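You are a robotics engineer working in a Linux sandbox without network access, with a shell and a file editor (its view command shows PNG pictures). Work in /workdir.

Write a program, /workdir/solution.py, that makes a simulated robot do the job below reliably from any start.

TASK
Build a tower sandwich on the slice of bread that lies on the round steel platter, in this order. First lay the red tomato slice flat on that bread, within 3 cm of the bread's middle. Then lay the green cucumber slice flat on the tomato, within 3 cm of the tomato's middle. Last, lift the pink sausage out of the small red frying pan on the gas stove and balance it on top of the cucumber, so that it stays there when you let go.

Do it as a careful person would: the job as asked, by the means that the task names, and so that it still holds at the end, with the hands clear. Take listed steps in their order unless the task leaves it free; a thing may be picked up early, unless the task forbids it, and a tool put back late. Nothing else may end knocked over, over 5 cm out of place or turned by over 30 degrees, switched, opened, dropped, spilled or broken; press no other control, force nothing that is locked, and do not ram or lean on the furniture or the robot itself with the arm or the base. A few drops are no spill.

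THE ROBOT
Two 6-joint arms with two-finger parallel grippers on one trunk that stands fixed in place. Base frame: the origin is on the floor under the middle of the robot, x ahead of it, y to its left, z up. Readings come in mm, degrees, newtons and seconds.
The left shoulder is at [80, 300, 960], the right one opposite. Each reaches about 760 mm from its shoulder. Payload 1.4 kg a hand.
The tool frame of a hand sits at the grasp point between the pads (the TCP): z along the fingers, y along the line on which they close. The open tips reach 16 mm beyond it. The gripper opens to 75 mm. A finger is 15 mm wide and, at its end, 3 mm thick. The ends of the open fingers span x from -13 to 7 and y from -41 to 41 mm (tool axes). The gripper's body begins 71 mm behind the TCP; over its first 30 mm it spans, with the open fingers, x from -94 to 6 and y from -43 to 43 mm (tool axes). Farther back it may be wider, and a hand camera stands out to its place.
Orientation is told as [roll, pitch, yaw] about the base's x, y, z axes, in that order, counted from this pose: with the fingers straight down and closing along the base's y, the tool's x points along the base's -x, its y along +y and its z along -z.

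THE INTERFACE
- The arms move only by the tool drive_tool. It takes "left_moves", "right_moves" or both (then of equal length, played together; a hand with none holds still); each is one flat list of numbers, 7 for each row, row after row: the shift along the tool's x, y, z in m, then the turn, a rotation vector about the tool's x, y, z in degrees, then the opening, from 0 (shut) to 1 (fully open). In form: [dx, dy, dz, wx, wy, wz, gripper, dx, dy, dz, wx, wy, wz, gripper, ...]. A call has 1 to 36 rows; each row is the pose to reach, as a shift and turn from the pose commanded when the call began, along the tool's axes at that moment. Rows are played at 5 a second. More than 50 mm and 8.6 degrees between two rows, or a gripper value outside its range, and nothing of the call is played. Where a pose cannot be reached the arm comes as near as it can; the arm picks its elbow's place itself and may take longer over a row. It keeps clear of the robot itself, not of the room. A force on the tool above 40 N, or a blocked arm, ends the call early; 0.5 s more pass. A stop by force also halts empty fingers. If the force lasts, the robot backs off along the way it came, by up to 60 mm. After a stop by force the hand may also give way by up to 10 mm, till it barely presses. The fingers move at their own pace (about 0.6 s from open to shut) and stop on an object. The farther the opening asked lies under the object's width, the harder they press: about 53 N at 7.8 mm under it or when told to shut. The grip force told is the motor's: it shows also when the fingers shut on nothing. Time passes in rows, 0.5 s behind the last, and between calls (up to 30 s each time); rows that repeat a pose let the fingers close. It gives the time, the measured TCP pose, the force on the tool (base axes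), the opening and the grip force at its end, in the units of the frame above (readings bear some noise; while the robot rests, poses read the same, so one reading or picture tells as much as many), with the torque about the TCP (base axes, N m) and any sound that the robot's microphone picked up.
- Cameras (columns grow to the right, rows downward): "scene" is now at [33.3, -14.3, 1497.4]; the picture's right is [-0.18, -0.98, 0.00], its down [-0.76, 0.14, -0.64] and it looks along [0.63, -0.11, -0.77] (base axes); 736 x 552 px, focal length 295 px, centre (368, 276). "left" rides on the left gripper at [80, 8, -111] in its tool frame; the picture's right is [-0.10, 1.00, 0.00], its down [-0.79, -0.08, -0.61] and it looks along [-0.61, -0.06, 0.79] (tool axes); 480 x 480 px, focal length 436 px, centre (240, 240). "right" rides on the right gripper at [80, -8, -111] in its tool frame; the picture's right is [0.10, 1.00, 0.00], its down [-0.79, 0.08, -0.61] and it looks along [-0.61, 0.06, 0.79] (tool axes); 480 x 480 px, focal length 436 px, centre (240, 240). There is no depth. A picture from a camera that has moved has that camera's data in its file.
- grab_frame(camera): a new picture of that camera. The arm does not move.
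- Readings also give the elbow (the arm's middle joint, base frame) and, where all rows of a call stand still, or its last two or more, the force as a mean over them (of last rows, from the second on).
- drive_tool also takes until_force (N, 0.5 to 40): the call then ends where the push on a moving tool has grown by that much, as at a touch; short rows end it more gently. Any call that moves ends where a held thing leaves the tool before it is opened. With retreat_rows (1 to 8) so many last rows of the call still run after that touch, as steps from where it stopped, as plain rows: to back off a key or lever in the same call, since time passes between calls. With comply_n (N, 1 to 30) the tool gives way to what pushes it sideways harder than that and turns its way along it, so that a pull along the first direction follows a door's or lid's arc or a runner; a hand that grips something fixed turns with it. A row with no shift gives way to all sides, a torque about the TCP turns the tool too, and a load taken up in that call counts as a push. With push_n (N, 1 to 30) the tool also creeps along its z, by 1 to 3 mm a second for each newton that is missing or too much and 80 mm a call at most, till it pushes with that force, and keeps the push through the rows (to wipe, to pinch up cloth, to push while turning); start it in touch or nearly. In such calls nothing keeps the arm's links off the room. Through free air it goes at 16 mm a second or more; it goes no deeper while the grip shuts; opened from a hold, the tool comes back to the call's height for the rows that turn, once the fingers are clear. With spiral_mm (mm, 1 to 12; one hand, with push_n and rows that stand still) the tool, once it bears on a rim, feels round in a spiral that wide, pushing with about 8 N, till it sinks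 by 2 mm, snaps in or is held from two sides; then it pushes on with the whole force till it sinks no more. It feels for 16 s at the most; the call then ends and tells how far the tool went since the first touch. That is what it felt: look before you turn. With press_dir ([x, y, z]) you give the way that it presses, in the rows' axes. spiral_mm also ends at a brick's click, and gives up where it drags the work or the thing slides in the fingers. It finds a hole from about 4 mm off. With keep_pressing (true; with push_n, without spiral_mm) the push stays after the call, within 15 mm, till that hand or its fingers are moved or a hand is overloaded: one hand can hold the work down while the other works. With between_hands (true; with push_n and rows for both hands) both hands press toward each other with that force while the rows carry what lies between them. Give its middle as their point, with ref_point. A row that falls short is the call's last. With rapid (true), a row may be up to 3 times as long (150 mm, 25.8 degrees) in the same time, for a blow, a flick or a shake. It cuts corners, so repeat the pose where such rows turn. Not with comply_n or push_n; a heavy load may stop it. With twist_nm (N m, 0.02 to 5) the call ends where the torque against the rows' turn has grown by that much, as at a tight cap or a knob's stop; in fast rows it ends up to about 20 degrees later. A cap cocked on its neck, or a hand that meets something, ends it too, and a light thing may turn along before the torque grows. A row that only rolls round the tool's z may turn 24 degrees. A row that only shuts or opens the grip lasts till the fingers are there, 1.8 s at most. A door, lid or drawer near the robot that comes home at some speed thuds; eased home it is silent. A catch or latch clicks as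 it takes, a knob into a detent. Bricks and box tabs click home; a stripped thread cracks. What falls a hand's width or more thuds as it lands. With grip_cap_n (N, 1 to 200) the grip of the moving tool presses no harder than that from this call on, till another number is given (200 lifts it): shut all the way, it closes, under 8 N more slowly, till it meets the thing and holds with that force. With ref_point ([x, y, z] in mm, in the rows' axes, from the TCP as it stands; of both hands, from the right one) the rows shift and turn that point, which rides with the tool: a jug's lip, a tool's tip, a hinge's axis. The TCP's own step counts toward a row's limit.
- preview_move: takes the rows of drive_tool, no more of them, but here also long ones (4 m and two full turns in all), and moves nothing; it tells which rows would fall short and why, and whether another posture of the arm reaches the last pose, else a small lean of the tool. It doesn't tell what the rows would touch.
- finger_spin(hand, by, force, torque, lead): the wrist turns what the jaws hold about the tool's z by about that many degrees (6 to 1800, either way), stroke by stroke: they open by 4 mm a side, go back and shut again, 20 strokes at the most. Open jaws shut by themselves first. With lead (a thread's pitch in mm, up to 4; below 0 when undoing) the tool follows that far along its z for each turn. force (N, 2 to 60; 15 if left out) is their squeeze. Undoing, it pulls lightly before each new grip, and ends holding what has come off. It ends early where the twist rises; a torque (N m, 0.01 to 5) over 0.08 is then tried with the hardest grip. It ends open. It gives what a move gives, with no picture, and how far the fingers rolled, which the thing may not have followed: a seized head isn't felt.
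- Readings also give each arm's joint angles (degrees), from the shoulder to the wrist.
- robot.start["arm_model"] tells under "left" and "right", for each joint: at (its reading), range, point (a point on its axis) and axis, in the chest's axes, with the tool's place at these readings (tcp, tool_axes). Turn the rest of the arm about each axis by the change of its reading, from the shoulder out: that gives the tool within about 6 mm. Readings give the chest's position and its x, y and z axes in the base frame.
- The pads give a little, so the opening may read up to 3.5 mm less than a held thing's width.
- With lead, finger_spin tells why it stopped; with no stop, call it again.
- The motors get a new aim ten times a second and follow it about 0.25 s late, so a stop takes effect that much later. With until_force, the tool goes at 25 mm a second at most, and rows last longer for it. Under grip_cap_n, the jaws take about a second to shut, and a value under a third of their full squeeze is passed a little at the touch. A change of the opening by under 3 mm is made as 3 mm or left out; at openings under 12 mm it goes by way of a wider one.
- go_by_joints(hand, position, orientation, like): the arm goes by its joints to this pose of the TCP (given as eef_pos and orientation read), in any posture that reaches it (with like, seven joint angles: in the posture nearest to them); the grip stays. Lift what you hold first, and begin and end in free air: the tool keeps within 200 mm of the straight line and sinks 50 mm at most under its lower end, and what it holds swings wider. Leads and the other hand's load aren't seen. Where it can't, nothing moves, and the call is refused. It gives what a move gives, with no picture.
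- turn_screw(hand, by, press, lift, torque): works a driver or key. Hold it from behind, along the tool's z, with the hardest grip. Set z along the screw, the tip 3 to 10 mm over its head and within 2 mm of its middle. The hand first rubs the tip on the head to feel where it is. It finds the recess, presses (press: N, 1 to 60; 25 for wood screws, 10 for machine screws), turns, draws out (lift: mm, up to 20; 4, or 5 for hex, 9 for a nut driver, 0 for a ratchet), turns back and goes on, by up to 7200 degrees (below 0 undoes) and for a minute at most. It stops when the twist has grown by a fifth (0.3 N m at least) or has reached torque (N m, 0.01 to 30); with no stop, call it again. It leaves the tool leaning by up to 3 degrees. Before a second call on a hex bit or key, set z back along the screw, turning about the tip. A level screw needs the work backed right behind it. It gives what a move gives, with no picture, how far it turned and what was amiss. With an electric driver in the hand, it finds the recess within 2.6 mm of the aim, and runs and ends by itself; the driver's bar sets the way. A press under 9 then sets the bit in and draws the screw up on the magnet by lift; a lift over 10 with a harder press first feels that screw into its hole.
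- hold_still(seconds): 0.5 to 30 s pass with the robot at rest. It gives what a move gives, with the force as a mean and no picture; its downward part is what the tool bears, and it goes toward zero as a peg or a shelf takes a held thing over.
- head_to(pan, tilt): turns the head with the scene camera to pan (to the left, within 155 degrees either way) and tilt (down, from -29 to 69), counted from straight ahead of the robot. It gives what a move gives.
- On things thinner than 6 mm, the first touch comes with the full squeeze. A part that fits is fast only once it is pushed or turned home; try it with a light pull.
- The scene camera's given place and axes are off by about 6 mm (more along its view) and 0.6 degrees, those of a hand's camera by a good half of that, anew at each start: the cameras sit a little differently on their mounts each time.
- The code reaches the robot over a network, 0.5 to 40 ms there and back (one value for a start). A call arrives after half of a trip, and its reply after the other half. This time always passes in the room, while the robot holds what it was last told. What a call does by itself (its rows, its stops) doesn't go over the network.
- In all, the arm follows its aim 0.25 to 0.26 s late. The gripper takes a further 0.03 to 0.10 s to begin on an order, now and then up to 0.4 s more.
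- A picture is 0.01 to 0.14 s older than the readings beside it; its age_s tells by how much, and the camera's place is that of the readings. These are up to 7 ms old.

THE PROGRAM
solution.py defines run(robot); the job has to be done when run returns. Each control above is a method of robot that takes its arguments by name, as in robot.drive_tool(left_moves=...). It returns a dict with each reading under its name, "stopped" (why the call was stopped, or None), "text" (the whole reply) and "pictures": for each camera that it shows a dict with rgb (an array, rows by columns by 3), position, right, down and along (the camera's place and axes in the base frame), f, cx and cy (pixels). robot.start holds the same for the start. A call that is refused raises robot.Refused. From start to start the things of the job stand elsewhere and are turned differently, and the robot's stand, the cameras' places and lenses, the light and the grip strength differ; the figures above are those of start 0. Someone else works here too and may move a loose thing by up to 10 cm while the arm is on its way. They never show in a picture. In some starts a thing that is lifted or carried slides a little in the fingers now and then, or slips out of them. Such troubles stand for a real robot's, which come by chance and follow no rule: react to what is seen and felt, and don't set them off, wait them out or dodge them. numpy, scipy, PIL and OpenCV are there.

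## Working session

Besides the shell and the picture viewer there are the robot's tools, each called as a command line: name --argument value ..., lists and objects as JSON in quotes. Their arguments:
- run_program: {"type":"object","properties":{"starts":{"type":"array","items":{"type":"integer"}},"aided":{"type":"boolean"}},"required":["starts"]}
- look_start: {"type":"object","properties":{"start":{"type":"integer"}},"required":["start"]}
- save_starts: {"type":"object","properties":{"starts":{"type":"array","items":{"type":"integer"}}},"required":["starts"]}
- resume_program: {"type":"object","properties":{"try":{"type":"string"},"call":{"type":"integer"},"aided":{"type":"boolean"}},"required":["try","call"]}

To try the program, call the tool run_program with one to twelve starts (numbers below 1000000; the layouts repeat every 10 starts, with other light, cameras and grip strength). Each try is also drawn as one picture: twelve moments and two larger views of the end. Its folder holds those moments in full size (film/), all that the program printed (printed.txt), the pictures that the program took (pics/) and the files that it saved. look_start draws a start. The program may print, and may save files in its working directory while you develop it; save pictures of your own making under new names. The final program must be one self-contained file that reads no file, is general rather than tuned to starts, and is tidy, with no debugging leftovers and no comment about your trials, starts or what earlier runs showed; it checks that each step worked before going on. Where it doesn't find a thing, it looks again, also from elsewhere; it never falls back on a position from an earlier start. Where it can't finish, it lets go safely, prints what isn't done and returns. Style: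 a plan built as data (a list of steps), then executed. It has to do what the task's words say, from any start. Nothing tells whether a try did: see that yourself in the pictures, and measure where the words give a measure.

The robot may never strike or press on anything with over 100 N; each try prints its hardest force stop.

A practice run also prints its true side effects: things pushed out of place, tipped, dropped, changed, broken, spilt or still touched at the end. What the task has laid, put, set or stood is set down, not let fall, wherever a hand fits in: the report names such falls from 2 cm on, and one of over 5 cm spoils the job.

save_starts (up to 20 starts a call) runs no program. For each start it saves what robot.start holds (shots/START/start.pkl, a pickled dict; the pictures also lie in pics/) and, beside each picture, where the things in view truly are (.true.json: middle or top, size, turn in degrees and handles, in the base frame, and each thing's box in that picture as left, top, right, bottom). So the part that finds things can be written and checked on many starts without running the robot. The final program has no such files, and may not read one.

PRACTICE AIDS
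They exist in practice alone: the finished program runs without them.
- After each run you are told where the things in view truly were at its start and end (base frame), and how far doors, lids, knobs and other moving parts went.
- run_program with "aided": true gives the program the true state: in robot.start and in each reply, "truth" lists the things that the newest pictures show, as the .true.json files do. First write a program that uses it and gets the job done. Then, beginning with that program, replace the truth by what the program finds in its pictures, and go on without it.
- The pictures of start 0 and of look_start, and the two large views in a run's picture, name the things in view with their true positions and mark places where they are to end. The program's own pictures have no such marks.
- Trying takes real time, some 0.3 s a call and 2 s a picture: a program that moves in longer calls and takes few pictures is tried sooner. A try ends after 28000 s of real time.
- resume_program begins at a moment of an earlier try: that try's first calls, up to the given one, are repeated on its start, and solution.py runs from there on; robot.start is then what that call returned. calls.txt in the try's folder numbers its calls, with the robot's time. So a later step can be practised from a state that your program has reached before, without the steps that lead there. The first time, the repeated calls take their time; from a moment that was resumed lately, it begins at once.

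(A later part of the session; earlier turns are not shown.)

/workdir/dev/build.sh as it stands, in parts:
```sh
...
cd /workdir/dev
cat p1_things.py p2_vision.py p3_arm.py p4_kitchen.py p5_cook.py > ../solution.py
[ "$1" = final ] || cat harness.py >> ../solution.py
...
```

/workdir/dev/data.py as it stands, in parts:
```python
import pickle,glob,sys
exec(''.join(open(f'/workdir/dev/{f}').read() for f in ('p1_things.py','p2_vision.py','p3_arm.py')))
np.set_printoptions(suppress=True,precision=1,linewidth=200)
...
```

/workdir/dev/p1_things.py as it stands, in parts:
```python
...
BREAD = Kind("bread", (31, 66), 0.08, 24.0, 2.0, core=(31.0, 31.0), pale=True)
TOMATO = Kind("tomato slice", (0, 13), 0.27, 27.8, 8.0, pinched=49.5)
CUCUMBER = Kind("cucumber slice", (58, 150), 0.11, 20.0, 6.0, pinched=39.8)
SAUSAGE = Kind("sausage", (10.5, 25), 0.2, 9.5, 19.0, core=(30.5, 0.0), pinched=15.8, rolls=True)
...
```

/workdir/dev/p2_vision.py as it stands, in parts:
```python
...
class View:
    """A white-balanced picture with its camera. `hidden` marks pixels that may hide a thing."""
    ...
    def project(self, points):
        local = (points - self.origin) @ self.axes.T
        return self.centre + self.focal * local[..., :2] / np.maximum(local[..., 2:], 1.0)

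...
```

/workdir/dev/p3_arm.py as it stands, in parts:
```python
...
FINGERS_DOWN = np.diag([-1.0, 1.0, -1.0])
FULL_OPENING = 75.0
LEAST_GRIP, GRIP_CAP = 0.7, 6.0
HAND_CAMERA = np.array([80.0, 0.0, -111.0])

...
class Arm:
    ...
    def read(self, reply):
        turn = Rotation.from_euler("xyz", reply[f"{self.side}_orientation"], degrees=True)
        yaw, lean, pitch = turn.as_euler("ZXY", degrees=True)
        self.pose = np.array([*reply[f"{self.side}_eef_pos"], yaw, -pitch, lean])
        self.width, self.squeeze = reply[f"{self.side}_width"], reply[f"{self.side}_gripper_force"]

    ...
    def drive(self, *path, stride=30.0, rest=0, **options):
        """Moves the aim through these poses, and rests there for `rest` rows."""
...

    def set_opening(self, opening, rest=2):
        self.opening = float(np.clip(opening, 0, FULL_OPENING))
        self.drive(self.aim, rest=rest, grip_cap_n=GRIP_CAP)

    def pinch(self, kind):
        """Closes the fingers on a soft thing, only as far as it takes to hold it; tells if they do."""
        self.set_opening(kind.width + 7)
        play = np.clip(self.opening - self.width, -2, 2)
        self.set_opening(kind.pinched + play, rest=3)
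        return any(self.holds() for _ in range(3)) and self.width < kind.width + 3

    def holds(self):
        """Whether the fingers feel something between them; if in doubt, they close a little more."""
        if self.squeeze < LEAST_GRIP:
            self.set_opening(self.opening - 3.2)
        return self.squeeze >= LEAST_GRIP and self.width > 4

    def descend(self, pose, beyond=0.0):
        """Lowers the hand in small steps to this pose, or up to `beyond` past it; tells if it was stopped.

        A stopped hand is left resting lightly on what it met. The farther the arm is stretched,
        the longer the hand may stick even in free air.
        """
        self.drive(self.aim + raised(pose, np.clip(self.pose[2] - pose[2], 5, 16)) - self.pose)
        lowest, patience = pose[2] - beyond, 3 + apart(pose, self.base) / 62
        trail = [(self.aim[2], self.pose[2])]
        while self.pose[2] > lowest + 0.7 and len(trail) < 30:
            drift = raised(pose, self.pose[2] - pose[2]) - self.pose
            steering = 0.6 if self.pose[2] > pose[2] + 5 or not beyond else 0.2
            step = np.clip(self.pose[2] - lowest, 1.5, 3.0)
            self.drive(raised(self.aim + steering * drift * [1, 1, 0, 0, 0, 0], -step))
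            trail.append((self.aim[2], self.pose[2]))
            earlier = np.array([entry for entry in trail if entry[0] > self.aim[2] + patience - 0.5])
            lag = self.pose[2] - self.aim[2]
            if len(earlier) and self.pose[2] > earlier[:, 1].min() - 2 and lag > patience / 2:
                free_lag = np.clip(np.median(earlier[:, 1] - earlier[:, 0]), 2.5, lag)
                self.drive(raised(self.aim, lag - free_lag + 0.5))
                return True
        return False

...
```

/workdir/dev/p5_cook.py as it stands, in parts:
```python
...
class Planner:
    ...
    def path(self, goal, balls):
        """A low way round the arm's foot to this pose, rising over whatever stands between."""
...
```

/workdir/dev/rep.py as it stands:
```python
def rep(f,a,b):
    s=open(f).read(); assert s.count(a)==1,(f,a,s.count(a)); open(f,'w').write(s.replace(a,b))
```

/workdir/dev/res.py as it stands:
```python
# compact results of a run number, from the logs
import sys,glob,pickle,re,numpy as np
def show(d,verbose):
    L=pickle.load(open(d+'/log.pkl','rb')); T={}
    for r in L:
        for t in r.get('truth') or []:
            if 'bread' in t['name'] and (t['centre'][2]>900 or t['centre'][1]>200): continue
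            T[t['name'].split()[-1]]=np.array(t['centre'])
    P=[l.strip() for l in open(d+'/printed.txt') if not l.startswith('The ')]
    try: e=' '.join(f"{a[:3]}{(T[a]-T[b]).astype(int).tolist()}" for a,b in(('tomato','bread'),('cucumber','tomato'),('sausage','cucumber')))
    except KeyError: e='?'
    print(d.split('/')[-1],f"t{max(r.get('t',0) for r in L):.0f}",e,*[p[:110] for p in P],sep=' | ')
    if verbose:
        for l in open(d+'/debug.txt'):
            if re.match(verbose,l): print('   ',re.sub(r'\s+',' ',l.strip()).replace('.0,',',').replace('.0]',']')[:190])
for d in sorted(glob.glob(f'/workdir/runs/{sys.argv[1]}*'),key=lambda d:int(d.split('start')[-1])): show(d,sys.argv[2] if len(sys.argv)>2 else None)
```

run_program --starts '[111,114,115,118,119,120]' --aided true

```text
start 111: the program ran to its end; ended at 474 s after 359 calls; force stops 0; side effects: tomato broken; tomato was dropped, not set down; slice of tomato was let fall 14 cm into its place; picture: runs/023_start111/film.png
truly, at the start (base frame, mm): slice of tomato middle [452.0, -552.0, 804.0], turned 112.0 degrees; slice of bread middle [468.0, -27.0, 824.0]; slice of cucumber middle [420.0, -220.0, 817.0], turned 180.0 degrees; sausage middle [738.0, -348.0, 903.0]; steel platter middle [468.0, -25.0, 825.0], turned 180.0 degrees; chopping board middle [463.0, -88.0, 807.0], turned 180.0 degrees; drip tray middle [629.0, 46.0, 915.0], turned 180.0 degrees; left press dial middle [611.0, 150.0, 864.0], turned to 0.0 degrees (shut 0.0, open 240.0); right press dial middle [611.0, -115.0, 864.0], turned to 0.0 degrees (shut 0.0, open 240.0); red frying pan middle [651.0, -320.0, 920.0], turned 174.0 degrees
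truly, at the end (base frame, mm): slice of tomato middle [465.0, -340.0, 804.0], turned 119.0 degrees; slice of bread middle [468.0, -27.0, 824.0]; slice of cucumber middle [420.0, -220.0, 817.0], turned 180.0 degrees; sausage middle [736.0, -354.0, 903.0]; steel platter middle [468.0, -25.0, 825.0], turned 180.0 degrees; left press dial middle [611.0, 150.0, 864.0], turned to 0.0 degrees (shut 0.0, open 240.0); drip tray middle [629.0, 46.0, 915.0], turned 180.0 degrees; chopping board middle [463.0, -88.0, 807.0], turned 180.0 degrees; slice of bread middle [719.0, 113.0, 966.0]; slice of bread middle [719.0, 113.0, 979.0]; slice of bread middle [719.0, 114.0, 991.0]; slice of bread middle [718.0, 113.0, 1004.0]; right press dial middle [611.0, -115.0, 864.0], turned to 0.0 degrees (shut 0.0, open 240.0); jug lid middle [452.0, -680.0, 980.0], turned 180.0 degrees; left press lid middle [817.0, 166.0, 1051.0], turned to 17.5 degrees (shut 0.0, open 42.0); drink jug middle [452.0, -680.0, 883.0], turned 180.0 degrees
truly, parts that move: left press dial turns from 0 (shut) to 240 (open) degrees: 0 at the start, 0 to 0 on the way, 0 at the end; right press dial turns from 0 (shut) to 240 (open) degrees: 0 at the start, 0 to 0 on the way, 0 at the end; left press lid turns from 0 (shut) to 42 (open) degrees: 17.5 at the start, 17.5 to 17.5 on the way, 17.5 at the end; cartridge lever slides from 0 (shut) to 30 (open) mm: 30 at the start, 30 to 30 on the way, 30 at the end; stove knob turns from 0 (shut) to 150 (open) degrees: 0 at the start, 0 to 0 on the way, 0 at the end; griddle dial turns from 0 (shut) to 240 (open) degrees: 0 at the start, 0 to 0 on the way, 0 at the end; cartridge cover turns from 0 (shut) to 92 (open) degrees: -0 at the start, -0 to -0 on the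 way, -0 at the end
Trouble with the tomato slice: stopped in row 1 (right hand): the held thing left the tool.
Trouble with the tomato slice: stopped in row 4 (right hand): the held thing left the tool.
Trouble with the tomato slice: stopped in row 4 (right hand): the held thing left the tool.
Trouble with the tomato slice: stopped in row 4 (right hand): the held thing left the tool.
Trouble with the tomato slice: stopped in row 4 (right hand): the held thing left the tool.
Trouble with the tomato slice: stopped in row 4 (right hand): the held thing left the tool.
Trouble with the tomato slice: stopped in row 1 (right hand): the held thing left the tool.
Trouble with the tomato slice: stopped in row 4 (right hand): the held thing left the tool.
Trouble with the tomato slice: stopped in row 12 (right hand): the held thing left the tool.
Trouble with the tomato slice: stopped in row 4 (right hand): the held thing left the tool.
Trouble with the tomato slice: stopped in row 4 (right hand): the held thing left the tool.
Trouble with the tomato slice: stopped in row 3 (right hand): the held thing left the tool.
Not done: the tomato slice does not lie on the bread.
Not done: the cucumber slice does not lie on the tomato slice.
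Not done: the sausage does not lie on the cucumber slice.

start 114: the program ran to its end; ended at 361 s after 265 calls; force stops 0; side effects: tomato broken; cucumber broken; picture: runs/023_start114/film.png
truly, at the start (base frame, mm): slice of tomato middle [491.0, -456.0, 804.0], turned -46.0 degrees; slice of bread middle [468.0, 23.0, 824.0]; slice of cucumber middle [420.0, -170.0, 817.0], turned 180.0 degrees; sausage middle [738.0, -298.0, 903.0]; jug lid middle [452.0, -630.0, 980.0], turned 180.0 degrees; steel platter middle [468.0, 25.0, 825.0], turned 180.0 degrees; drink jug middle [452.0, -630.0, 883.0], turned 180.0 degrees; chopping board middle [463.0, -38.0, 807.0], turned 180.0 degrees; drip tray middle [629.0, 96.0, 915.0], turned 180.0 degrees; right press dial middle [611.0, -65.0, 864.0], turned to 0.0 degrees (shut 0.0, open 240.0); stove knob middle [604.0, -525.0, 846.0], turned to 0.0 degrees (shut 0.0, open 150.0); griddle dial middle [553.0, -745.0, 925.0], turned to 0.0 degrees (shut 0.0, open 240.0); cartridge lever middle [605.0, -457.0, 828.0], slid to 30.0 (shut 0.0, open 30.0); steel dish middle [457.0, -805.0, 825.0], turned -160.0 degrees; steel dish middle [458.0, -805.0, 816.0], turned 180.0 degrees; milk pan middle [585.0, -710.0, 1077.0], turned -176.0 degrees
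truly, at the end (base frame, mm): slice of tomato middle [467.0, 22.0, 834.0], turned 9.0 degrees; slice of bread middle [468.0, 24.0, 824.0]; slice of cucumber middle [459.0, 17.0, 841.0], turned 162.0 degrees; sausage middle [459.0, 20.0, 855.0]; steel platter middle [468.0, 25.0, 825.0], turned 180.0 degrees; left press dial middle [611.0, 200.0, 864.0], turned to 0.0 degrees (shut 0.0, open 240.0); drip tray middle [629.0, 96.0, 915.0], turned 180.0 degrees; chopping board middle [463.0, -38.0, 807.0], turned 180.0 degrees; slice of bread middle [719.0, 163.0, 979.0]; slice of bread middle [720.0, 163.0, 966.0]; slice of bread middle [719.0, 164.0, 991.0]; slice of bread middle [718.0, 163.0, 1004.0]; right press dial middle [611.0, -65.0, 864.0], turned to 0.0 degrees (shut 0.0, open 240.0); jug lid middle [452.0, -630.0, 980.0], turned 180.0 degrees; drink jug middle [452.0, -630.0, 883.0], turned 180.0 degrees; left press lid middle [817.0, 216.0, 1051.0], turned to 17.5 degrees (shut 0.0, open 42.0)
truly, parts that move: right press dial turns from 0 (shut) to 240 (open) degrees: 0 at the start, 0 to 0 on the way, 0 at the end; stove knob turns from 0 (shut) to 150 (open) degrees: 0 at the start, 0 to 0 on the way, 0 at the end; griddle dial turns from 0 (shut) to 240 (open) degrees: 0 at the start, 0 to 0 on the way, 0 at the end; cartridge lever slides from 0 (shut) to 30 (open) mm: 30 at the start, 30 to 30 on the way, 30 at the end; left press dial turns from 0 (shut) to 240 (open) degrees: 0 at the start, 0 to 0 on the way, 0 at the end; left press lid turns from 0 (shut) to 42 (open) degrees: 17.5 at the start, 17.5 to 17.5 on the way, 17.5 at the end; cartridge cover turns from 0 (shut) to 92 (open) degrees: -0 at the start, -0 to -0 on the way, -0 at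 the end; right press lid turns from 0 (shut) to 42 (open) degrees: 20.5 at the start, 20.5 to 20.5 on the way, 20.5 at the end
Trouble with the tomato slice: stopped in row 4 (right hand): the held thing left the tool.
Trouble with the tomato slice: stopped in row 4 (right hand): the held thing left the tool.
Trouble with the tomato slice: stopped in row 4 (right hand): the held thing left the tool.
The tomato slice lies on the bread.
Trouble with the cucumber slice: stopped in row 4 (right hand): the held thing left the tool.
The cucumber slice lies on the tomato slice.
The sausage lies on the cucumber slice.

start 115: the program ran to its end; ended at 613 s after 430 calls; force stops 0; side effects: cucumber broken; picture: runs/023_start115/film.png
truly, at the start (base frame, mm): slice of tomato middle [412.0, -505.0, 804.0], turned -79.0 degrees; slice of bread middle [468.0, -27.0, 824.0]; slice of cucumber middle [420.0, -220.0, 817.0], turned 180.0 degrees; sausage middle [738.0, -348.0, 903.0]; jug lid middle [452.0, -680.0, 980.0], turned 180.0 degrees; drink jug middle [452.0, -680.0, 883.0], turned 180.0 degrees; left press dial middle [611.0, 150.0, 864.0], turned to 0.0 degrees (shut 0.0, open 240.0); steel platter middle [468.0, -25.0, 825.0], turned 180.0 degrees; drip tray middle [629.0, 46.0, 915.0], turned 180.0 degrees; stove knob middle [604.0, -575.0, 846.0], turned to 0.0 degrees (shut 0.0, open 150.0); cartridge lever middle [605.0, -507.0, 828.0], slid to 30.0 (shut 0.0, open 30.0)
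truly, at the end (base frame, mm): slice of tomato middle [429.0, -45.0, 832.0], turned 28.0 degrees; slice of bread middle [452.0, -20.0, 824.0]; slice of cucumber middle [438.0, -41.0, 839.0], turned -127.0 degrees; sausage middle [412.0, -500.0, 810.0]; steel platter middle [468.0, -25.0, 825.0], turned 180.0 degrees; left press dial middle [611.0, 150.0, 864.0], turned to 0.0 degrees (shut 0.0, open 240.0); drip tray middle [629.0, 46.0, 915.0], turned 180.0 degrees; chopping board middle [463.0, -88.0, 807.0], turned 180.0 degrees; right press dial middle [611.0, -115.0, 864.0], turned to 0.0 degrees (shut 0.0, open 240.0); slice of bread middle [719.0, 113.0, 966.0]; slice of bread middle [719.0, 113.0, 979.0]; slice of bread middle [719.0, 114.0, 991.0]; slice of bread middle [718.0, 113.0, 1004.0]; jug lid middle [452.0, -680.0, 980.0], turned 180.0 degrees; drink jug middle [452.0, -680.0, 883.0], turned 180.0 degrees; left press lid middle [817.0, 166.0, 1051.0], turned to 17.5 degrees (shut 0.0, open 42.0)
truly, parts that move: left press dial turns from 0 (shut) to 240 (open) degrees: 0 at the start, 0 to 0 on the way, 0 at the end; stove knob turns from 0 (shut) to 150 (open) degrees: 0 at the start, 0 to 0 on the way, 0 at the end; cartridge lever slides from 0 (shut) to 30 (open) mm: 30 at the start, 30 to 30 on the way, 30 at the end; right press dial turns from 0 (shut) to 240 (open) degrees: 0 at the start, 0 to 0 on the way, 0 at the end; left press lid turns from 0 (shut) to 42 (open) degrees: 17.5 at the start, 17.5 to 17.5 on the way, 17.5 at the end; right press lid turns from 0 (shut) to 42 (open) degrees: 20.5 at the start, 20.5 to 20.5 on the way, 20.5 at the end; cartridge cover turns from 0 (shut) to 92 (open) degrees: -0 at the start, -0 to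 -0 on the way, -0 at the end
The tomato slice lies on the bread.
The cucumber slice lies on the tomato slice.
Trouble with the sausage: the sausage is not in its place on the cucumber slice.
The sausage lies on the cucumber slice.
Trouble with the tomato slice: the fingers did not close on the sausage.
Trouble with the tomato slice: the arm has no clear way to its goal.
Trouble with the tomato slice: stopped in row 4 (right hand): the held thing left the tool.
Trouble with the tomato slice: stopped in row 3 (right hand): the held thing left the tool.
Trouble with the tomato slice: stopped in row 3 (right hand): the held thing left the tool.
Trouble with the tomato slice: the cucumber slice slipped out of the hand.
Trouble with the tomato slice: the fingers did not close on the cucumber slice.
Trouble with the tomato slice: the cucumber slice slipped out of the hand.
Not done: the tomato slice does not lie on the bread.
Not done: the cucumber slice does not lie on the tomato slice.
Not done: the sausage does not lie on the cucumber slice.

start 118: the program ran to its end; ended at 269 s after 211 calls; force stops 0; side effects: none; picture: runs/023_start118/film.png
truly, at the start (base frame, mm): slice of tomato middle [224.0, -364.0, 804.0], turned 73.0 degrees; slice of bread middle [318.0, 23.0, 824.0]; slice of cucumber middle [270.0, -170.0, 817.0], turned 180.0 degrees; sausage middle [588.0, -298.0, 903.0]; steel platter middle [318.0, 25.0, 825.0], turned 180.0 degrees; drip tray middle [479.0, 96.0, 915.0], turned 180.0 degrees; chopping board middle [313.0, -38.0, 807.0], turned 180.0 degrees; red frying pan middle [501.0, -270.0, 920.0], turned 174.0 degrees; right press dial middle [461.0, -65.0, 864.0], turned to 0.0 degrees (shut 0.0, open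 240.0); stove knob middle [454.0, -525.0, 846.0], turned to 0.0 degrees (shut 0.0, open 150.0); gas stove middle [601.0, -379.0, 844.0], turned 180.0 degrees; drink jug middle [302.0, -630.0, 883.0], turned 180.0 degrees; cartridge cover middle [600.0, -521.0, 883.0], turned to -0.0 degrees (shut 0.0, open 92.0); right press lid middle [670.0, -28.0, 1058.0], turned to 20.5 degrees (shut 0.0, open 42.0); left press lid middle [667.0, 216.0, 1051.0], turned to 17.5 degrees (shut 0.0, open 42.0)
truly, at the end (base frame, mm): slice of tomato middle [318.0, 22.0, 834.0], turned 125.0 degrees; slice of bread middle [318.0, 24.0, 824.0]; slice of cucumber middle [315.0, 17.0, 841.0], turned 146.0 degrees; sausage middle [316.0, 17.0, 855.0]; steel platter middle [318.0, 25.0, 825.0], turned 180.0 degrees; left press dial middle [461.0, 200.0, 864.0], turned to 0.0 degrees (shut 0.0, open 240.0); drip tray middle [479.0, 96.0, 915.0], turned 180.0 degrees; chopping board middle [313.0, -38.0, 807.0], turned 180.0 degrees; jug lid middle [302.0, -630.0, 980.0], turned 180.0 degrees; drink jug middle [302.0, -630.0, 883.0], turned 180.0 degrees; slice of bread middle [570.0, 163.0, 966.0]; slice of bread middle [569.0, 163.0, 979.0]; slice of bread middle [569.0, 164.0, 991.0]; slice of bread middle [568.0, 163.0, 1004.0]; right press dial middle [461.0, -65.0, 864.0], turned to 0.0 degrees (shut 0.0, open 240.0); griddle dial middle [403.0, -745.0, 925.0], turned to 0.0 degrees (shut 0.0, open 240.0)
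truly, parts that move: right press dial turns from 0 (shut) to 240 (open) degrees: 0 at the start, 0 to 0 on the way, 0 at the end; stove knob turns from 0 (shut) to 150 (open) degrees: 0 at the start, 0 to 0 on the way, 0 at the end; cartridge cover turns from 0 (shut) to 92 (open) degrees: -0 at the start, -0 to -0 on the way, -0 at the end; right press lid turns from 0 (shut) to 42 (open) degrees: 20.5 at the start, 20.5 to 20.5 on the way, 20.5 at the end; left press lid turns from 0 (shut) to 42 (open) degrees: 17.5 at the start, 17.5 to 17.5 on the way, 17.5 at the end; right counter drawer slides from 0 (shut) to 380 (open) mm: 0 at the start, 0 to 0 on the way, 0 at the end; griddle dial turns from 0 (shut) to 240 (open) degrees: 0 at the start, 0 to 0 on the way, 0 at the end; cartridge lever slides from 0 (shut) to 30 (open) mm: 30 at the start, 30 to 30 on the way, 30 at the end
Trouble with the tomato slice: stopped in row 1 (right hand): the held thing left the tool.
The tomato slice lies on the bread.
Trouble with the cucumber slice: stopped in row 4 (right hand): the held thing left the tool.
The cucumber slice lies on the tomato slice.
The sausage lies on the cucumber slice.

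start 119: the program ran to its end; ended at 449 s after 323 calls; force stops 0; side effects: tomato broken; picture: runs/023_start119/film.png
truly, at the start (base frame, mm): slice of tomato middle [343.0, -414.0, 804.0], turned 128.0 degrees; slice of bread middle [368.0, -27.0, 824.0]; slice of cucumber middle [320.0, -220.0, 817.0], turned 180.0 degrees; sausage middle [638.0, -348.0, 903.0]; chopping board middle [363.0, -88.0, 807.0], turned 180.0 degrees; right press dial middle [511.0, -115.0, 864.0], turned to 0.0 degrees (shut 0.0, open 240.0); steel platter middle [368.0, -25.0, 825.0], turned 180.0 degrees; left press dial middle [511.0, 150.0, 864.0], turned to 0.0 degrees (shut 0.0, open 240.0); red frying pan middle [551.0, -320.0, 920.0], turned 174.0 degrees; drip tray middle [529.0, 46.0, 915.0], turned 180.0 degrees; slice of bread middle [618.0, 113.0, 1004.0]; slice of bread middle [619.0, 114.0, 991.0]; slice of bread middle [619.0, 113.0, 979.0]; slice of bread middle [619.0, 113.0, 966.0]; cartridge lever middle [505.0, -507.0, 828.0], slid to 30.0 (shut 0.0, open 30.0); gas stove middle [651.0, -429.0, 844.0], turned 180.0 degrees
truly, at the end (base frame, mm): slice of tomato middle [339.0, -377.0, 804.0], turned 134.0 degrees; slice of bread middle [368.0, -27.0, 824.0]; slice of cucumber middle [320.0, -220.0, 817.0], turned 180.0 degrees; sausage middle [638.0, -348.0, 903.0]; steel platter middle [368.0, -25.0, 825.0], turned 180.0 degrees; left press dial middle [511.0, 150.0, 864.0], turned to 0.0 degrees (shut 0.0, open 240.0); drip tray middle [529.0, 46.0, 915.0], turned 180.0 degrees; chopping board middle [363.0, -88.0, 807.0], turned 180.0 degrees; right press dial middle [511.0, -115.0, 864.0], turned to 0.0 degrees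 (shut 0.0, open 240.0); slice of bread middle [619.0, 113.0, 966.0]; slice of bread middle [619.0, 113.0, 979.0]; slice of bread middle [619.0, 114.0, 991.0]; slice of bread middle [618.0, 113.0, 1004.0]; jug lid middle [352.0, -680.0, 980.0], turned 180.0 degrees; drink jug middle [352.0, -680.0, 883.0], turned 180.0 degrees; left press lid middle [717.0, 166.0, 1051.0], turned to 17.5 degrees (shut 0.0, open 42.0)
truly, parts that move: right press dial turns from 0 (shut) to 240 (open) degrees: 0 at the start, 0 to 0 on the way, 0 at the end; left press dial turns from 0 (shut) to 240 (open) degrees: 0 at the start, 0 to 0 on the way, 0 at the end; cartridge lever slides from 0 (shut) to 30 (open) mm: 30 at the start, 30 to 30 on the way, 30 at the end; stove knob turns from 0 (shut) to 150 (open) degrees: 0 at the start, 0 to 0 on the way, 0 at the end; right press lid turns from 0 (shut) to 42 (open) degrees: 20.5 at the start, 20.5 to 20.5 on the way, 20.5 at the end; right counter drawer slides from 0 (shut) to 380 (open) mm: 0 at the start, 0 to 0 on the way, 0 at the end; left press lid turns from 0 (shut) to 42 (open) degrees: 17.5 at the start, 17.5 to 17.5 on the way, 17.5 at the end
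Trouble with the tomato slice: stopped in row 1 (right hand): the held thing left the tool.
Trouble with the tomato slice: stopped in row 4 (right hand): the held thing left the tool.
Trouble with the tomato slice: stopped in row 4 (right hand): the held thing left the tool.
Trouble with the tomato slice: stopped in row 4 (right hand): the held thing left the tool.
Trouble with the tomato slice: stopped in row 4 (right hand): the held thing left the tool.
Trouble with the tomato slice: stopped in row 3 (right hand): the held thing left the tool.
Trouble with the tomato slice: stopped in row 4 (right hand): the held thing left the tool.
Trouble with the tomato slice: stopped in row 4 (right hand): the held thing left the tool.
Trouble with the tomato slice: stopped in row 3 (right hand): the held thing left the tool.
Trouble with the tomato slice: stopped in row 4 (right hand): the held thing left the tool.
Trouble with the tomato slice: stopped in row 4 (right hand): the held thing left the tool.
Trouble with the tomato slice: stopped in row 4 (right hand): the held thing left the tool.
Not done: the tomato slice does not lie on the bread.
Not done: the cucumber slice does not lie on the tomato slice.
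Not done: the sausage does not lie on the cucumber slice.

start 120: the program ran to its end; ended at 450 s after 312 calls; force stops 0; side effects: tomato broken; picture: runs/023_start120/film.png
truly, at the start (base frame, mm): slice of tomato middle [410.0, -439.0, 804.0], turned 165.0 degrees; slice of bread middle [468.0, -27.0, 824.0]; slice of cucumber middle [420.0, -220.0, 817.0], turned 180.0 degrees; sausage middle [738.0, -348.0, 903.0]; steel platter middle [468.0, -25.0, 825.0], turned 180.0 degrees; jug lid middle [452.0, -680.0, 980.0], turned 180.0 degrees; chopping board middle [463.0, -88.0, 807.0], turned 180.0 degrees; drink jug middle [452.0, -680.0, 883.0], turned 180.0 degrees; drip tray middle [629.0, 46.0, 915.0], turned 180.0 degrees; left press dial middle [611.0, 150.0, 864.0], turned to 0.0 degrees (shut 0.0, open 240.0); right press dial middle [611.0, -115.0, 864.0], turned to 0.0 degrees (shut 0.0, open 240.0); stove knob middle [604.0, -575.0, 846.0], turned to 0.0 degrees (shut 0.0, open 150.0); cartridge lever middle [605.0, -507.0, 828.0], slid to 30.0 (shut 0.0, open 30.0); griddle dial middle [553.0, -795.0, 925.0], turned to 0.0 degrees (shut 0.0, open 240.0)
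truly, at the end (base frame, mm): slice of tomato middle [402.0, -423.0, 804.0], turned 160.0 degrees; slice of bread middle [468.0, -27.0, 824.0]; slice of cucumber middle [420.0, -220.0, 817.0], turned 180.0 degrees; sausage middle [738.0, -348.0, 903.0]; steel platter middle [468.0, -25.0, 825.0], turned 180.0 degrees; left press dial middle [611.0, 150.0, 864.0], turned to 0.0 degrees (shut 0.0, open 240.0); drip tray middle [629.0, 46.0, 915.0], turned 180.0 degrees; chopping board middle [463.0, -88.0, 807.0], turned 180.0 degrees; slice of bread middle [719.0, 113.0, 979.0]; slice of bread middle [719.0, 113.0, 966.0]; slice of bread middle [719.0, 114.0, 991.0]; slice of bread middle [718.0, 113.0, 1004.0]; right press dial middle [611.0, -115.0, 864.0], turned to 0.0 degrees (shut 0.0, open 240.0); jug lid middle [452.0, -680.0, 980.0], turned 180.0 degrees; left press lid middle [817.0, 166.0, 1051.0], turned to 17.5 degrees (shut 0.0, open 42.0); drink jug middle [452.0, -680.0, 883.0], turned 180.0 degrees
truly, parts that move: left press dial turns from 0 (shut) to 240 (open) degrees: 0 at the start, 0 to 0 on the way, 0 at the end; right press dial turns from 0 (shut) to 240 (open) degrees: 0 at the start, 0 to 0 on the way, 0 at the end; stove knob turns from 0 (shut) to 150 (open) degrees: 0 at the start, 0 to 0 on the way, 0 at the end; cartridge lever slides from 0 (shut) to 30 (open) mm: 30 at the start, 30 to 30 on the way, 30 at the end; griddle dial turns from 0 (shut) to 240 (open) degrees: 0 at the start, 0 to 0 on the way, 0 at the end; left press lid turns from 0 (shut) to 42 (open) degrees: 17.5 at the start, 17.5 to 17.5 on the way, 17.5 at the end; right press lid turns from 0 (shut) to 42 (open) degrees: 20.5 at the start, 20.5 to 20.5 on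 the way, 20.5 at the end
Trouble with the tomato slice: stopped in row 4 (right hand): the held thing left the tool.
Trouble with the tomato slice: stopped in row 4 (right hand): the held thing left the tool.
Trouble with the tomato slice: stopped in row 4 (right hand): the held thing left the tool.
Trouble with the tomato slice: stopped in row 4 (right hand): the held thing left the tool.
Trouble with the tomato slice: stopped in row 2 (right hand): the held thing left the tool.
Trouble with the tomato slice: stopped in row 4 (right hand): the held thing left the tool.
Trouble with the tomato slice: stopped in row 4 (right hand): the held thing left the tool.
Trouble with the tomato slice: stopped in row 4 (right hand): the held thing left the tool.
Trouble with the tomato slice: stopped in row 2 (right hand): the held thing left the tool.
Trouble with the tomato slice: stopped in row 4 (right hand): the held thing left the tool.
Trouble with the tomato slice: stopped in row 4 (right hand): the held thing left the tool.
Trouble with the tomato slice: stopped in row 21 (right hand): the held thing left the tool.
Not done: the tomato slice does not lie on the bread.
Not done: the cucumber slice does not lie on the tomato slice.
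Not done: the sausage does not lie on the cucumber slice.
```

```bash
cd /workdir/dev; cat > grips2.py <<'E'
import sys,glob,pickle
for d in sorted(glob.glob(f'/workdir/runs/{sys.argv[1]}*')):
    D=[r for r in pickle.load(open(d+'/log.pkl','rb'))[1:] if r['call']=='drive_tool']; out=[]
    for i in range(1,len(D)-3):
        if D[i-1]['right_gripper_force']<0.6 and D[i-1]['right_width']-D[i]['right_width']>3 and D[i]['right_gripper_force']>0.6 and D[i]['right_width']>3:
            out.append(' '.join(f"{r['right_width']}/{r['right_gripper_force']}{'!' if r['stopped'] else ''}" for r in D[i-1:i+4]))
    print(d[14:]); print('   '+'\n   '.join(out[:int(sys.argv[2])]))
E
python3 grips2.py 023 6
```

```text
023_start111
   63.1/0.0 49.9/11.9 48.7/0.0! 49.0/1.3 49.0/1.1
   62.6/0.1 46.9/2.8! 49.5/0.6 67.5/0.2 67.5/0.1
   61.5/0.0 50.6/1.2! 50.6/1.8 68.6/0.0 68.6/0.1
   62.8/0.1 49.1/1.7! 49.1/1.8 67.1/0.1 67.1/0.1
   63.0/0.1 48.2/2.6! 48.3/2.8 66.3/0.2 66.3/0.1
   63.2/0.1 49.1/3.4 49.1/3.7! 49.1/3.6 49.1/2.5
023_start114
   63.0/0.1 49.8/2.2! 49.2/1.9 67.2/0.1 67.2/0.0
   62.7/0.1 49.8/1.3! 49.2/1.7 67.2/0.2 67.2/0.1
   63.0/0.0 48.0/3.5! 48.0/4.0 66.0/0.0 66.0/0.1
   63.0/0.1 48.3/1.3 48.3/0.7 48.3/1.4 48.3/1.0
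   40.8/0.0 35.4/1.3 35.4/1.1 35.4/0.7 35.4/1.2
   25.8/0.0 14.7/2.3 14.4/1.9 14.4/1.5 14.4/1.6
023_start115
   63.3/0.1 49.4/3.6 49.4/3.2 49.4/3.7 49.4/4.1
   48.4/0.1 39.6/4.8 39.6/5.0 39.6/4.9 39.6/5.2
   25.6/0.4 16.2/1.9 16.1/1.4 16.1/0.9 16.1/1.9
   45.1/0.0 24.7/1.2 15.9/2.1 15.7/1.4 15.7/2.0
   46.7/0.1 38.5/6.1 38.5/6.1 38.5/5.8 56.6/0.1
   26.5/0.3 15.5/2.3 15.5/2.2 15.5/2.0 15.5/2.1
023_start118
   63.3/0.1 48.5/7.8 47.9/4.0! 47.9/4.2 47.9/4.2
   61.9/0.1 50.5/2.6 50.5/2.4 50.5/2.2 50.5/2.8
   48.5/0.2 39.0/4.8! 39.0/4.9 57.0/0.0 57.0/0.1
   46.7/0.1 39.1/5.4 39.1/5.5 39.1/5.3 39.1/5.7
   27.0/0.2 14.8/1.6 14.6/1.9 14.6/1.6 14.6/2.4
023_start119
   62.9/0.1 49.4/12.4 46.8/4.7! 49.9/2.9 49.9/3.0
   61.9/0.0 48.1/3.6! 49.9/0.1 68.1/0.1 68.1/0.1
   62.9/0.0 49.1/2.1! 49.1/2.6 67.1/0.0 67.1/0.1
   62.9/0.1 47.1/5.1! 46.8/5.3 65.0/0.0 65.0/0.0
   62.9/0.1 48.1/2.8! 48.1/3.0 66.0/0.1 66.0/0.1
   62.9/0.0 48.4/1.7! 48.4/2.0 66.3/0.0 66.3/0.0
023_start120
   62.1/0.1 50.2/1.8! 50.2/1.4 68.3/0.1 68.3/0.1
   62.9/0.1 48.6/2.9! 48.6/2.5 66.4/0.0 66.4/0.0
   62.4/0.1 49.7/2.7! 49.7/3.0 67.8/0.1 67.8/0.1
   62.6/0.0 48.1/1.7! 48.3/2.5 66.2/0.1 66.2/0.2
   62.9/0.0 47.8/2.3! 47.8/2.1 65.9/0.1 65.9/0.1
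   62.9/0.0 46.7/4.3! 49.4/2.4 67.5/0.2 67.5/0.0
```

```bash
cd /workdir/dev; cat > /tmp/ed4.py <<'E'
import sys; sys.path.insert(0,'/workdir/dev')
from rep import rep
p1,p2,p3,p4,p5=['/workdir/dev/'+f for f in ('p1_things.py','p2_vision.py','p3_arm.py','p4_kitchen.py','p5_cook.py')]
rep(p1,'pinched=49.5','pinched=55.4')
rep(p1,'pinched=39.8','pinched=39.9')
s=open(p3).read()
a=s.index('    def set_opening'); b=s.index('    def descend')
s=s[:a]+'''    def set_opening(self, opening, rest=2):
        """Moves the fingers alone; a soft thing that gives between them may be told as lost, which is ignored."""
        self.opening = float(np.clip(opening, 0, FULL_OPENING))
        with suppress(Trouble):
            self.drive(self.aim, rest=rest)

    def pinch(self, kind):
        """Closes the fingers on a soft thing, only as far as it takes to hold it; tells if they do."""
        for steps in (3, 1, 0):
            self.set_opening(kind.pinched + steps * FINGER_STEP)
            if self.squeeze > FIRM_GRIP:
                break
        return any(self.holds() for _ in range(2)) and self.width < kind.pinched + 2 * FINGER_STEP

    def holds(self):
        """Whether the fingers feel something between them; if in doubt, they close a step more."""
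        if self.squeeze < LEAST_GRIP:
            self.set_opening(self.opening - FINGER_STEP)
        return self.squeeze >= LEAST_GRIP and self.width > FINGER_STEP

'''+s[b:]
s=s.replace('FULL_OPENING = 75.0\nLEAST_GRIP, GRIP_CAP = 0.7, 6.0\n','FULL_OPENING, FINGER_STEP = 75.0, 3.2\nLEAST_GRIP, FIRM_GRIP = 0.7, 2.2\n')
open(p3,'w').write(s)
E
python3 /tmp/ed4.py; ./build.sh
```

```text
1262 ../solution.py
```

run_program --starts '[111,119]' --aided true

```text
start 111: the program ran to its end; ended at 198 s after 156 calls; force stops 0; side effects: none; picture: runs/024_start111/film.png
truly, at the start (base frame, mm): slice of tomato middle [452.0, -552.0, 804.0], turned 112.0 degrees; slice of bread middle [468.0, -27.0, 824.0]; slice of cucumber middle [420.0, -220.0, 817.0], turned 180.0 degrees; sausage middle [738.0, -348.0, 903.0]; steel platter middle [468.0, -25.0, 825.0], turned 180.0 degrees; chopping board middle [463.0, -88.0, 807.0], turned 180.0 degrees; drip tray middle [629.0, 46.0, 915.0], turned 180.0 degrees; left press dial middle [611.0, 150.0, 864.0], turned to 0.0 degrees (shut 0.0, open 240.0); right press dial middle [611.0, -115.0, 864.0], turned to 0.0 degrees (shut 0.0, open 240.0); red frying pan middle [651.0, -320.0, 920.0], turned 174.0 degrees
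truly, at the end (base frame, mm): slice of tomato middle [468.0, -23.0, 834.0], turned -117.0 degrees; slice of bread middle [468.0, -27.0, 824.0]; slice of cucumber middle [468.0, -23.0, 841.0], turned -169.0 degrees; sausage middle [468.0, -25.0, 854.0]; steel platter middle [468.0, -25.0, 825.0], turned 180.0 degrees; left press dial middle [611.0, 150.0, 864.0], turned to 0.0 degrees (shut 0.0, open 240.0); drip tray middle [629.0, 46.0, 915.0], turned 180.0 degrees; chopping board middle [463.0, -88.0, 807.0], turned 180.0 degrees; slice of bread middle [719.0, 113.0, 966.0]; slice of bread middle [719.0, 113.0, 979.0]; slice of bread middle [719.0, 114.0, 991.0]; slice of bread middle [718.0, 113.0, 1004.0]; right press dial middle [611.0, -115.0, 864.0], turned to 0.0 degrees (shut 0.0, open 240.0); jug lid middle [452.0, -680.0, 980.0], turned 180.0 degrees; left press lid middle [817.0, 166.0, 1051.0], turned to 17.5 degrees (shut 0.0, open 42.0); drink jug middle [452.0, -680.0, 883.0], turned 180.0 degrees
truly, parts that move: left press dial turns from 0 (shut) to 240 (open) degrees: 0 at the start, 0 to 0 on the way, 0 at the end; right press dial turns from 0 (shut) to 240 (open) degrees: 0 at the start, 0 to 0 on the way, 0 at the end; left press lid turns from 0 (shut) to 42 (open) degrees: 17.5 at the start, 17.5 to 17.5 on the way, 17.5 at the end; cartridge lever slides from 0 (shut) to 30 (open) mm: 30 at the start, 30 to 30 on the way, 30 at the end; stove knob turns from 0 (shut) to 150 (open) degrees: 0 at the start, 0 to 0 on the way, 0 at the end; griddle dial turns from 0 (shut) to 240 (open) degrees: 0 at the start, 0 to 0 on the way, 0 at the end; cartridge cover turns from 0 (shut) to 92 (open) degrees: -0 at the start, -0 to -0 on the way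, -0 at the end; right press lid turns from 0 (shut) to 42 (open) degrees: 20.5 at the start, 20.5 to 20.5 on the way, 20.5 at the end
The tomato slice lies on the bread.
The cucumber slice lies on the tomato slice.
The sausage lies on the cucumber slice.

start 119: the program ran to its end; ended at 190 s after 149 calls; force stops 0; side effects: none; picture: runs/024_start119/film.png
truly, at the start (base frame, mm): slice of tomato middle [343.0, -414.0, 804.0], turned 128.0 degrees; slice of bread middle [368.0, -27.0, 824.0]; slice of cucumber middle [320.0, -220.0, 817.0], turned 180.0 degrees; sausage middle [638.0, -348.0, 903.0]; chopping board middle [363.0, -88.0, 807.0], turned 180.0 degrees; right press dial middle [511.0, -115.0, 864.0], turned to 0.0 degrees (shut 0.0, open 240.0); steel platter middle [368.0, -25.0, 825.0], turned 180.0 degrees; left press dial middle [511.0, 150.0, 864.0], turned to 0.0 degrees (shut 0.0, open 240.0); red frying pan middle [551.0, -320.0, 920.0], turned 174.0 degrees; drip tray middle [529.0, 46.0, 915.0], turned 180.0 degrees; slice of bread middle [618.0, 113.0, 1004.0]; slice of bread middle [619.0, 114.0, 991.0]; slice of bread middle [619.0, 113.0, 979.0]; slice of bread middle [619.0, 113.0, 966.0]; cartridge lever middle [505.0, -507.0, 828.0], slid to 30.0 (shut 0.0, open 30.0); gas stove middle [651.0, -429.0, 844.0], turned 180.0 degrees
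truly, at the end (base frame, mm): slice of tomato middle [361.0, -25.0, 834.0], turned -164.0 degrees; slice of bread middle [368.0, -27.0, 824.0]; slice of cucumber middle [363.0, -22.0, 841.0], turned -170.0 degrees; sausage middle [358.0, -20.0, 855.0]; steel platter middle [368.0, -25.0, 825.0], turned 180.0 degrees; left press dial middle [511.0, 150.0, 864.0], turned to 0.0 degrees (shut 0.0, open 240.0); drip tray middle [529.0, 46.0, 915.0], turned 180.0 degrees; chopping board middle [363.0, -88.0, 807.0], turned 180.0 degrees; slice of bread middle [619.0, 113.0, 966.0]; slice of bread middle [619.0, 113.0, 979.0]; right press dial middle [511.0, -115.0, 864.0], turned to 0.0 degrees (shut 0.0, open 240.0); slice of bread middle [619.0, 114.0, 991.0]; slice of bread middle [618.0, 113.0, 1004.0]; jug lid middle [352.0, -680.0, 980.0], turned 180.0 degrees; drink jug middle [352.0, -680.0, 883.0], turned 180.0 degrees; left press lid middle [717.0, 166.0, 1051.0], turned to 17.5 degrees (shut 0.0, open 42.0)
truly, parts that move: right press dial turns from 0 (shut) to 240 (open) degrees: 0 at the start, 0 to 0 on the way, 0 at the end; left press dial turns from 0 (shut) to 240 (open) degrees: 0 at the start, 0 to 0 on the way, 0 at the end; cartridge lever slides from 0 (shut) to 30 (open) mm: 30 at the start, 30 to 30 on the way, 30 at the end; stove knob turns from 0 (shut) to 150 (open) degrees: 0 at the start, 0 to 0 on the way, 0 at the end; right press lid turns from 0 (shut) to 42 (open) degrees: 20.5 at the start, 20.5 to 20.5 on the way, 20.5 at the end; right counter drawer slides from 0 (shut) to 380 (open) mm: 0 at the start, 0 to 0 on the way, 0 at the end; left press lid turns from 0 (shut) to 42 (open) degrees: 17.5 at the start, 17.5 to 17.5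 on the way, 17.5 at the end; cartridge cover turns from 0 (shut) to 92 (open) degrees: -0 at the start, -0 to -0 on the way, -0 at the end
The tomato slice lies on the bread.
The cucumber slice lies on the tomato slice.
The sausage lies on the cucumber slice.
```

```bash
cd /workdir/dev; python3 grips2.py 024 6; python3 res.py 024 'OFFSET|.*!!' | cut -c1-130; python3 rel.py 024
```

```text
024_start111
   42.9/0.1 39.3/4.5! 39.3/5.1 39.3/5.5 39.3/5.5
   25.0/0.1 19.1/0.9 14.5/3.3 14.4/1.5 14.4/1.8
024_start119
   55.1/0.5! 51.5/1.4! 51.5/1.7 51.5/2.6 51.5/1.6
   43.4/0.1 40.0/3.3! 40.0/3.0 40.0/3.1 40.0/3.4
   19.0/0.5 15.3/1.7 15.3/1.5 15.3/1.6 15.3/1.1
024_start111 | t198 | tom[0, 4, 10] cuc[0, 0, 7] sau[0, -2, 13]
    #26 !! stopped in row 3 (right hand): the held thing left the tool; the commanded pose is now the measured one []
    OFFSET tom 4 true 4 dz 11 m 1.0 1.0
    #76 !! stopped in row 3 (right hand): the held thing left the tool; the commanded pose is now the measured one []
    OFFSET tom 4 true 4 dz 11 m 1.0 0.8
    OFFSET cuc 2 true 0 dz 7 m 1.0 0.9
    OFFSET tom 3 true 4 dz 11 m 0.9 1.0
    OFFSET cuc 0 true 0 dz 7 m 0.9 1.0
    OFFSET sau 3 true 2 dz 13 m 0.9 0.9
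    OFFSET cuc 1 true 0 dz 7 m 0.9 1.0
    OFFSET tom 4 true 4 dz 10 m 1.0 0.9
024_start119 | t190 | tom[-7, 2, 10] cuc[2, 3, 7] sau[-5, 2, 14]
    #25 !! stopped in row 3 (right hand): the held thing left the tool; the commanded pose is now the measured one []
    #26 !! stopped in row 2 (right hand): the held thing left the tool; the commanded pose is now the measured one []
    OFFSET tom 6 true 7 dz 11 m 1.0 1.0
    #72 !! stopped in row 3 (right hand): the held thing left the tool; the commanded pose is now the measured one []
    OFFSET tom 8 true 7 dz 11 m 1.0 0.8
    OFFSET cuc 3 true 1 dz 7 m 1.0 0.9
    OFFSET tom 5 true 7 dz 11 m 0.9 0.9
    OFFSET cuc 3 true 1 dz 7 m 0.9 0.9
    OFFSET sau 4 true 5 dz 14 m 0.8 0.6
    OFFSET cuc 3 true 4 dz 7 m 0.6 0.9
    OFFSET tom 6 true 7 dz 10 m 0.9 1.0
024_start111 #149 ylt34,8,58 w14.4 g2.2 pit-2 top13 fwd5 tom(0,0,-7) sau -1,4,6 > -1,2,0 > -1,0,0 > -1,0,-1 > -1,-2,-1 | cuc 0,0,-1 0,0,-1
024_start119 #142 ylt44,8,34 w15.3 g2.0 pit2 top13 fwd-0 tom(-1,-1,-7) sau 0,6,8 > 1,5,0 > 1,5,0 > 1,5,0 > 1,5,0 | cuc 3,0,-1 3,0,-1
```

```bash
cd /workdir/dev; for d in ../runs/024_start11*; do grep -m1 -B9 -A4 "PINCH tom" $d/debug.txt | grep ' at ' | awk '{printf "%s %s ",$1,$2; for(i=1;i<=NF;i++) if($i=="w") printf "%s/%s; ", $(i+1), $NF}'; echo; done
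```

```text
#21 t36 75.0/0.0; #22 t37 75.0/0.1; #23 t38 75.0/0.1; #24 t39 65.0/0.0; #25 t40 59.0/0.2; #27 t42 52.7/1.2; #28 t44 51.9/0.7; #29 t52 51.9/0.7; 
#21 t34 74.9/0.0; #22 t34 74.9/0.1; #23 t36 65.0/0.0; #24 t37 59.0/0.1; #27 t41 51.5/1.7; #28 t47 51.5/2.6; 
```

```bash
cd /workdir/dev; cat > dent.py <<'E'
# dent.py KIND RUN_startN... : the thing as seen at the first inspection after its release
import sys,pickle,re
from PIL import Image,ImageDraw
exec(''.join(open(f).read() for f in ('p1_things.py','p2_vision.py')))
T=[]
for run in sys.argv[2:]:
    L={r['n']:r for r in pickle.load(open(f'/workdir/runs/{run}/log.pkl','rb'))[1:]}; n=None
    for l in open(f'/workdir/runs/{run}/debug.txt'):
        m=re.match(r'#(\d+) pic right',l)
        if m: n=int(m[1])
        if l.startswith('INSPECT '+sys.argv[1]): break
    p=L[n]['pictures']['right']; t=[t for t in L[n]['truth'] if sys.argv[1] in t['name']][0]; b=t.get('box'); 
    u,v=View(p).project(np.array(t['centre'])); im=Image.fromarray(p['rgb']).crop((int(u)-90,int(v)-90,int(u)+90,int(v)+90)).resize((270,270),Image.LANCZOS); ImageDraw.Draw(im).text((2,2),run,fill=(0,0,255)); T.append(np.array(im)); print(run,t.get('size'))
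Image.fromarray(np.hstack(T)).save('/workdir/view/a.png')
E
python3 dent.py tomato 022_start116 022_start119 023_start114 024_start111 024_start119
```

```text
022_start116 [58.0, 58.0, 8.0]
022_start119 [58.0, 58.0, 8.0]
023_start114 [58.0, 58.0, 8.0]
024_start111 [58.0, 58.0, 8.0]
024_start119 [58.0, 58.0, 8.0]
```

View /workdir/view/a.png

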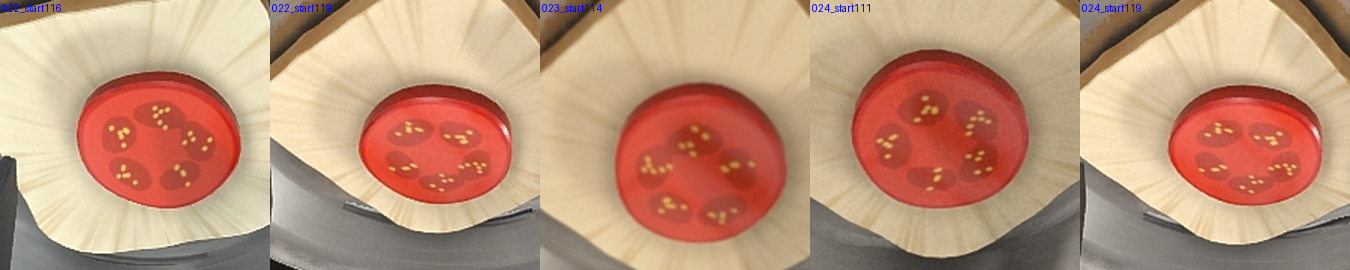

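```bash
cd /workdir; cat > solution.py <<'E'
def run(robot):
    def go(w, n=2, **k):
        r = robot.drive_tool(right_moves=[0,0,0,0,0,0,w/75]*n, **k)
        return f"{r['right_width']}/{r['right_gripper_force']}{'!' if r['stopped'] else ''}"
    for cap, ws in ((1.5, (57.5, 56.5, 55.5, 54.5, 56.5)), (3, (55.5, 54.5, 53.5, 55.5)), (200, (55.5, 54.5, 55.5))):
        out = []
        for w in ws:
            go(63, grip_cap_n=cap)
            out.append(f"{w}: " + " ".join(go(w, n, grip_cap_n=cap) for n in (1, 2, 2)))
        print(cap, " | ".join(out))
    go(70)
E
```

```text
(no output)
```

resume_program --try "024_start119" --call 23 --aided true

```text
start 119: the program ran to its end; ended at 88 s after 49 calls; force stops 0; side effects: none; picture: runs/025_start119/film.png
truly, at the start (base frame, mm): slice of tomato middle [343.0, -414.0, 804.0], turned 128.0 degrees; slice of bread middle [368.0, -27.0, 824.0]; slice of cucumber middle [320.0, -220.0, 817.0], turned 180.0 degrees; sausage middle [638.0, -348.0, 903.0]; chopping board middle [363.0, -88.0, 807.0], turned 180.0 degrees; right press dial middle [511.0, -115.0, 864.0], turned to 0.0 degrees (shut 0.0, open 240.0); steel platter middle [368.0, -25.0, 825.0], turned 180.0 degrees; left press dial middle [511.0, 150.0, 864.0], turned to 0.0 degrees (shut 0.0, open 240.0); red frying pan middle [551.0, -320.0, 920.0], turned 174.0 degrees; drip tray middle [529.0, 46.0, 915.0], turned 180.0 degrees; slice of bread middle [618.0, 113.0, 1004.0]; slice of bread middle [619.0, 114.0, 991.0]; slice of bread middle [619.0, 113.0, 979.0]; slice of bread middle [619.0, 113.0, 966.0]; cartridge lever middle [505.0, -507.0, 828.0], slid to 30.0 (shut 0.0, open 30.0); gas stove middle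 [651.0, -429.0, 844.0], turned 180.0 degrees
truly, at the end (base frame, mm): slice of tomato middle [342.0, -410.0, 804.0], turned 133.0 degrees; slice of bread middle [368.0, -27.0, 824.0]; slice of cucumber middle [320.0, -220.0, 817.0], turned 180.0 degrees; sausage middle [638.0, -348.0, 903.0]; steel platter middle [368.0, -25.0, 825.0], turned 180.0 degrees; left press dial middle [511.0, 150.0, 864.0], turned to 0.0 degrees (shut 0.0, open 240.0); drip tray middle [529.0, 46.0, 915.0], turned 180.0 degrees; chopping board middle [363.0, -88.0, 807.0], turned 180.0 degrees; red frying pan middle [551.0, -320.0, 920.0], turned 174.0 degrees; gas stove middle [651.0, -429.0, 844.0], turned 180.0 degrees; slice of bread middle [619.0, 113.0, 966.0]; slice of bread middle [619.0, 113.0, 979.0]; right press dial middle [511.0, -115.0, 864.0], turned to 0.0 degrees (shut 0.0, open 240.0); slice of bread middle [619.0, 114.0, 991.0]; slice of bread middle [618.0, 113.0, 1004.0]; cartridge cover middle [650.0, -571.0, 883.0], turned to -0.0 degrees (shut 0.0, open 92.0)
truly, parts that move: right press dial turns from 0 (shut) to 240 (open) degrees: 0 at the start, 0 to 0 on the way, 0 at the end; left press dial turns from 0 (shut) to 240 (open) degrees: 0 at the start, 0 to 0 on the way, 0 at the end; cartridge lever slides from 0 (shut) to 30 (open) mm: 30 at the start, 30 to 30 on the way, 30 at the end; stove knob turns from 0 (shut) to 150 (open) degrees: 0 at the start, 0 to 0 on the way, 0 at the end; right press lid turns from 0 (shut) to 42 (open) degrees: 20.5 at the start, 20.5 to 20.5 on the way, 20.5 at the end; right counter drawer slides from 0 (shut) to 380 (open) mm: 0 at the start, 0 to 0 on the way, 0 at the end; left press lid turns from 0 (shut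) to 42 (open) degrees: 17.5 at the start, 17.5 to 17.5 on the way, 17.5 at the end; cartridge cover turns from 0 (shut) to 92 (open) degrees: -0 at the start, -0 to -0 on the way, -0 at the end
1.5 57.5: 56.9/0.7 56.9/0.2 56.9/0.3 | 56.5: 57.2/0.3 53.3/0.7! 56.7/0.3 | 55.5: 54.3/9.3 53.0/1.5! 55.1/0.5 | 54.5: 54.3/0.8! 54.3/0.9 54.3/1.1 | 56.5: 56.4/0.3! 56.4/0.2 56.4/0.1
3 55.5: 54.6/0.3 54.6/0.6 54.6/0.6 | 54.5: 54.1/0.4! 54.1/1.5 54.1/0.9 | 53.5: 51.0/2.5! 53.3/1.7 53.3/1.1 | 55.5: 54.6/0.6 54.6/0.9 54.6/0.7
200 55.5: 55.6/0.5 55.6/0.3 55.6/0.8 | 54.5: 53.0/1.4 53.0/2.0 53.0/1.4 | 55.5: 55.1/1.0! 55.1/0.4 55.1/0.6
```

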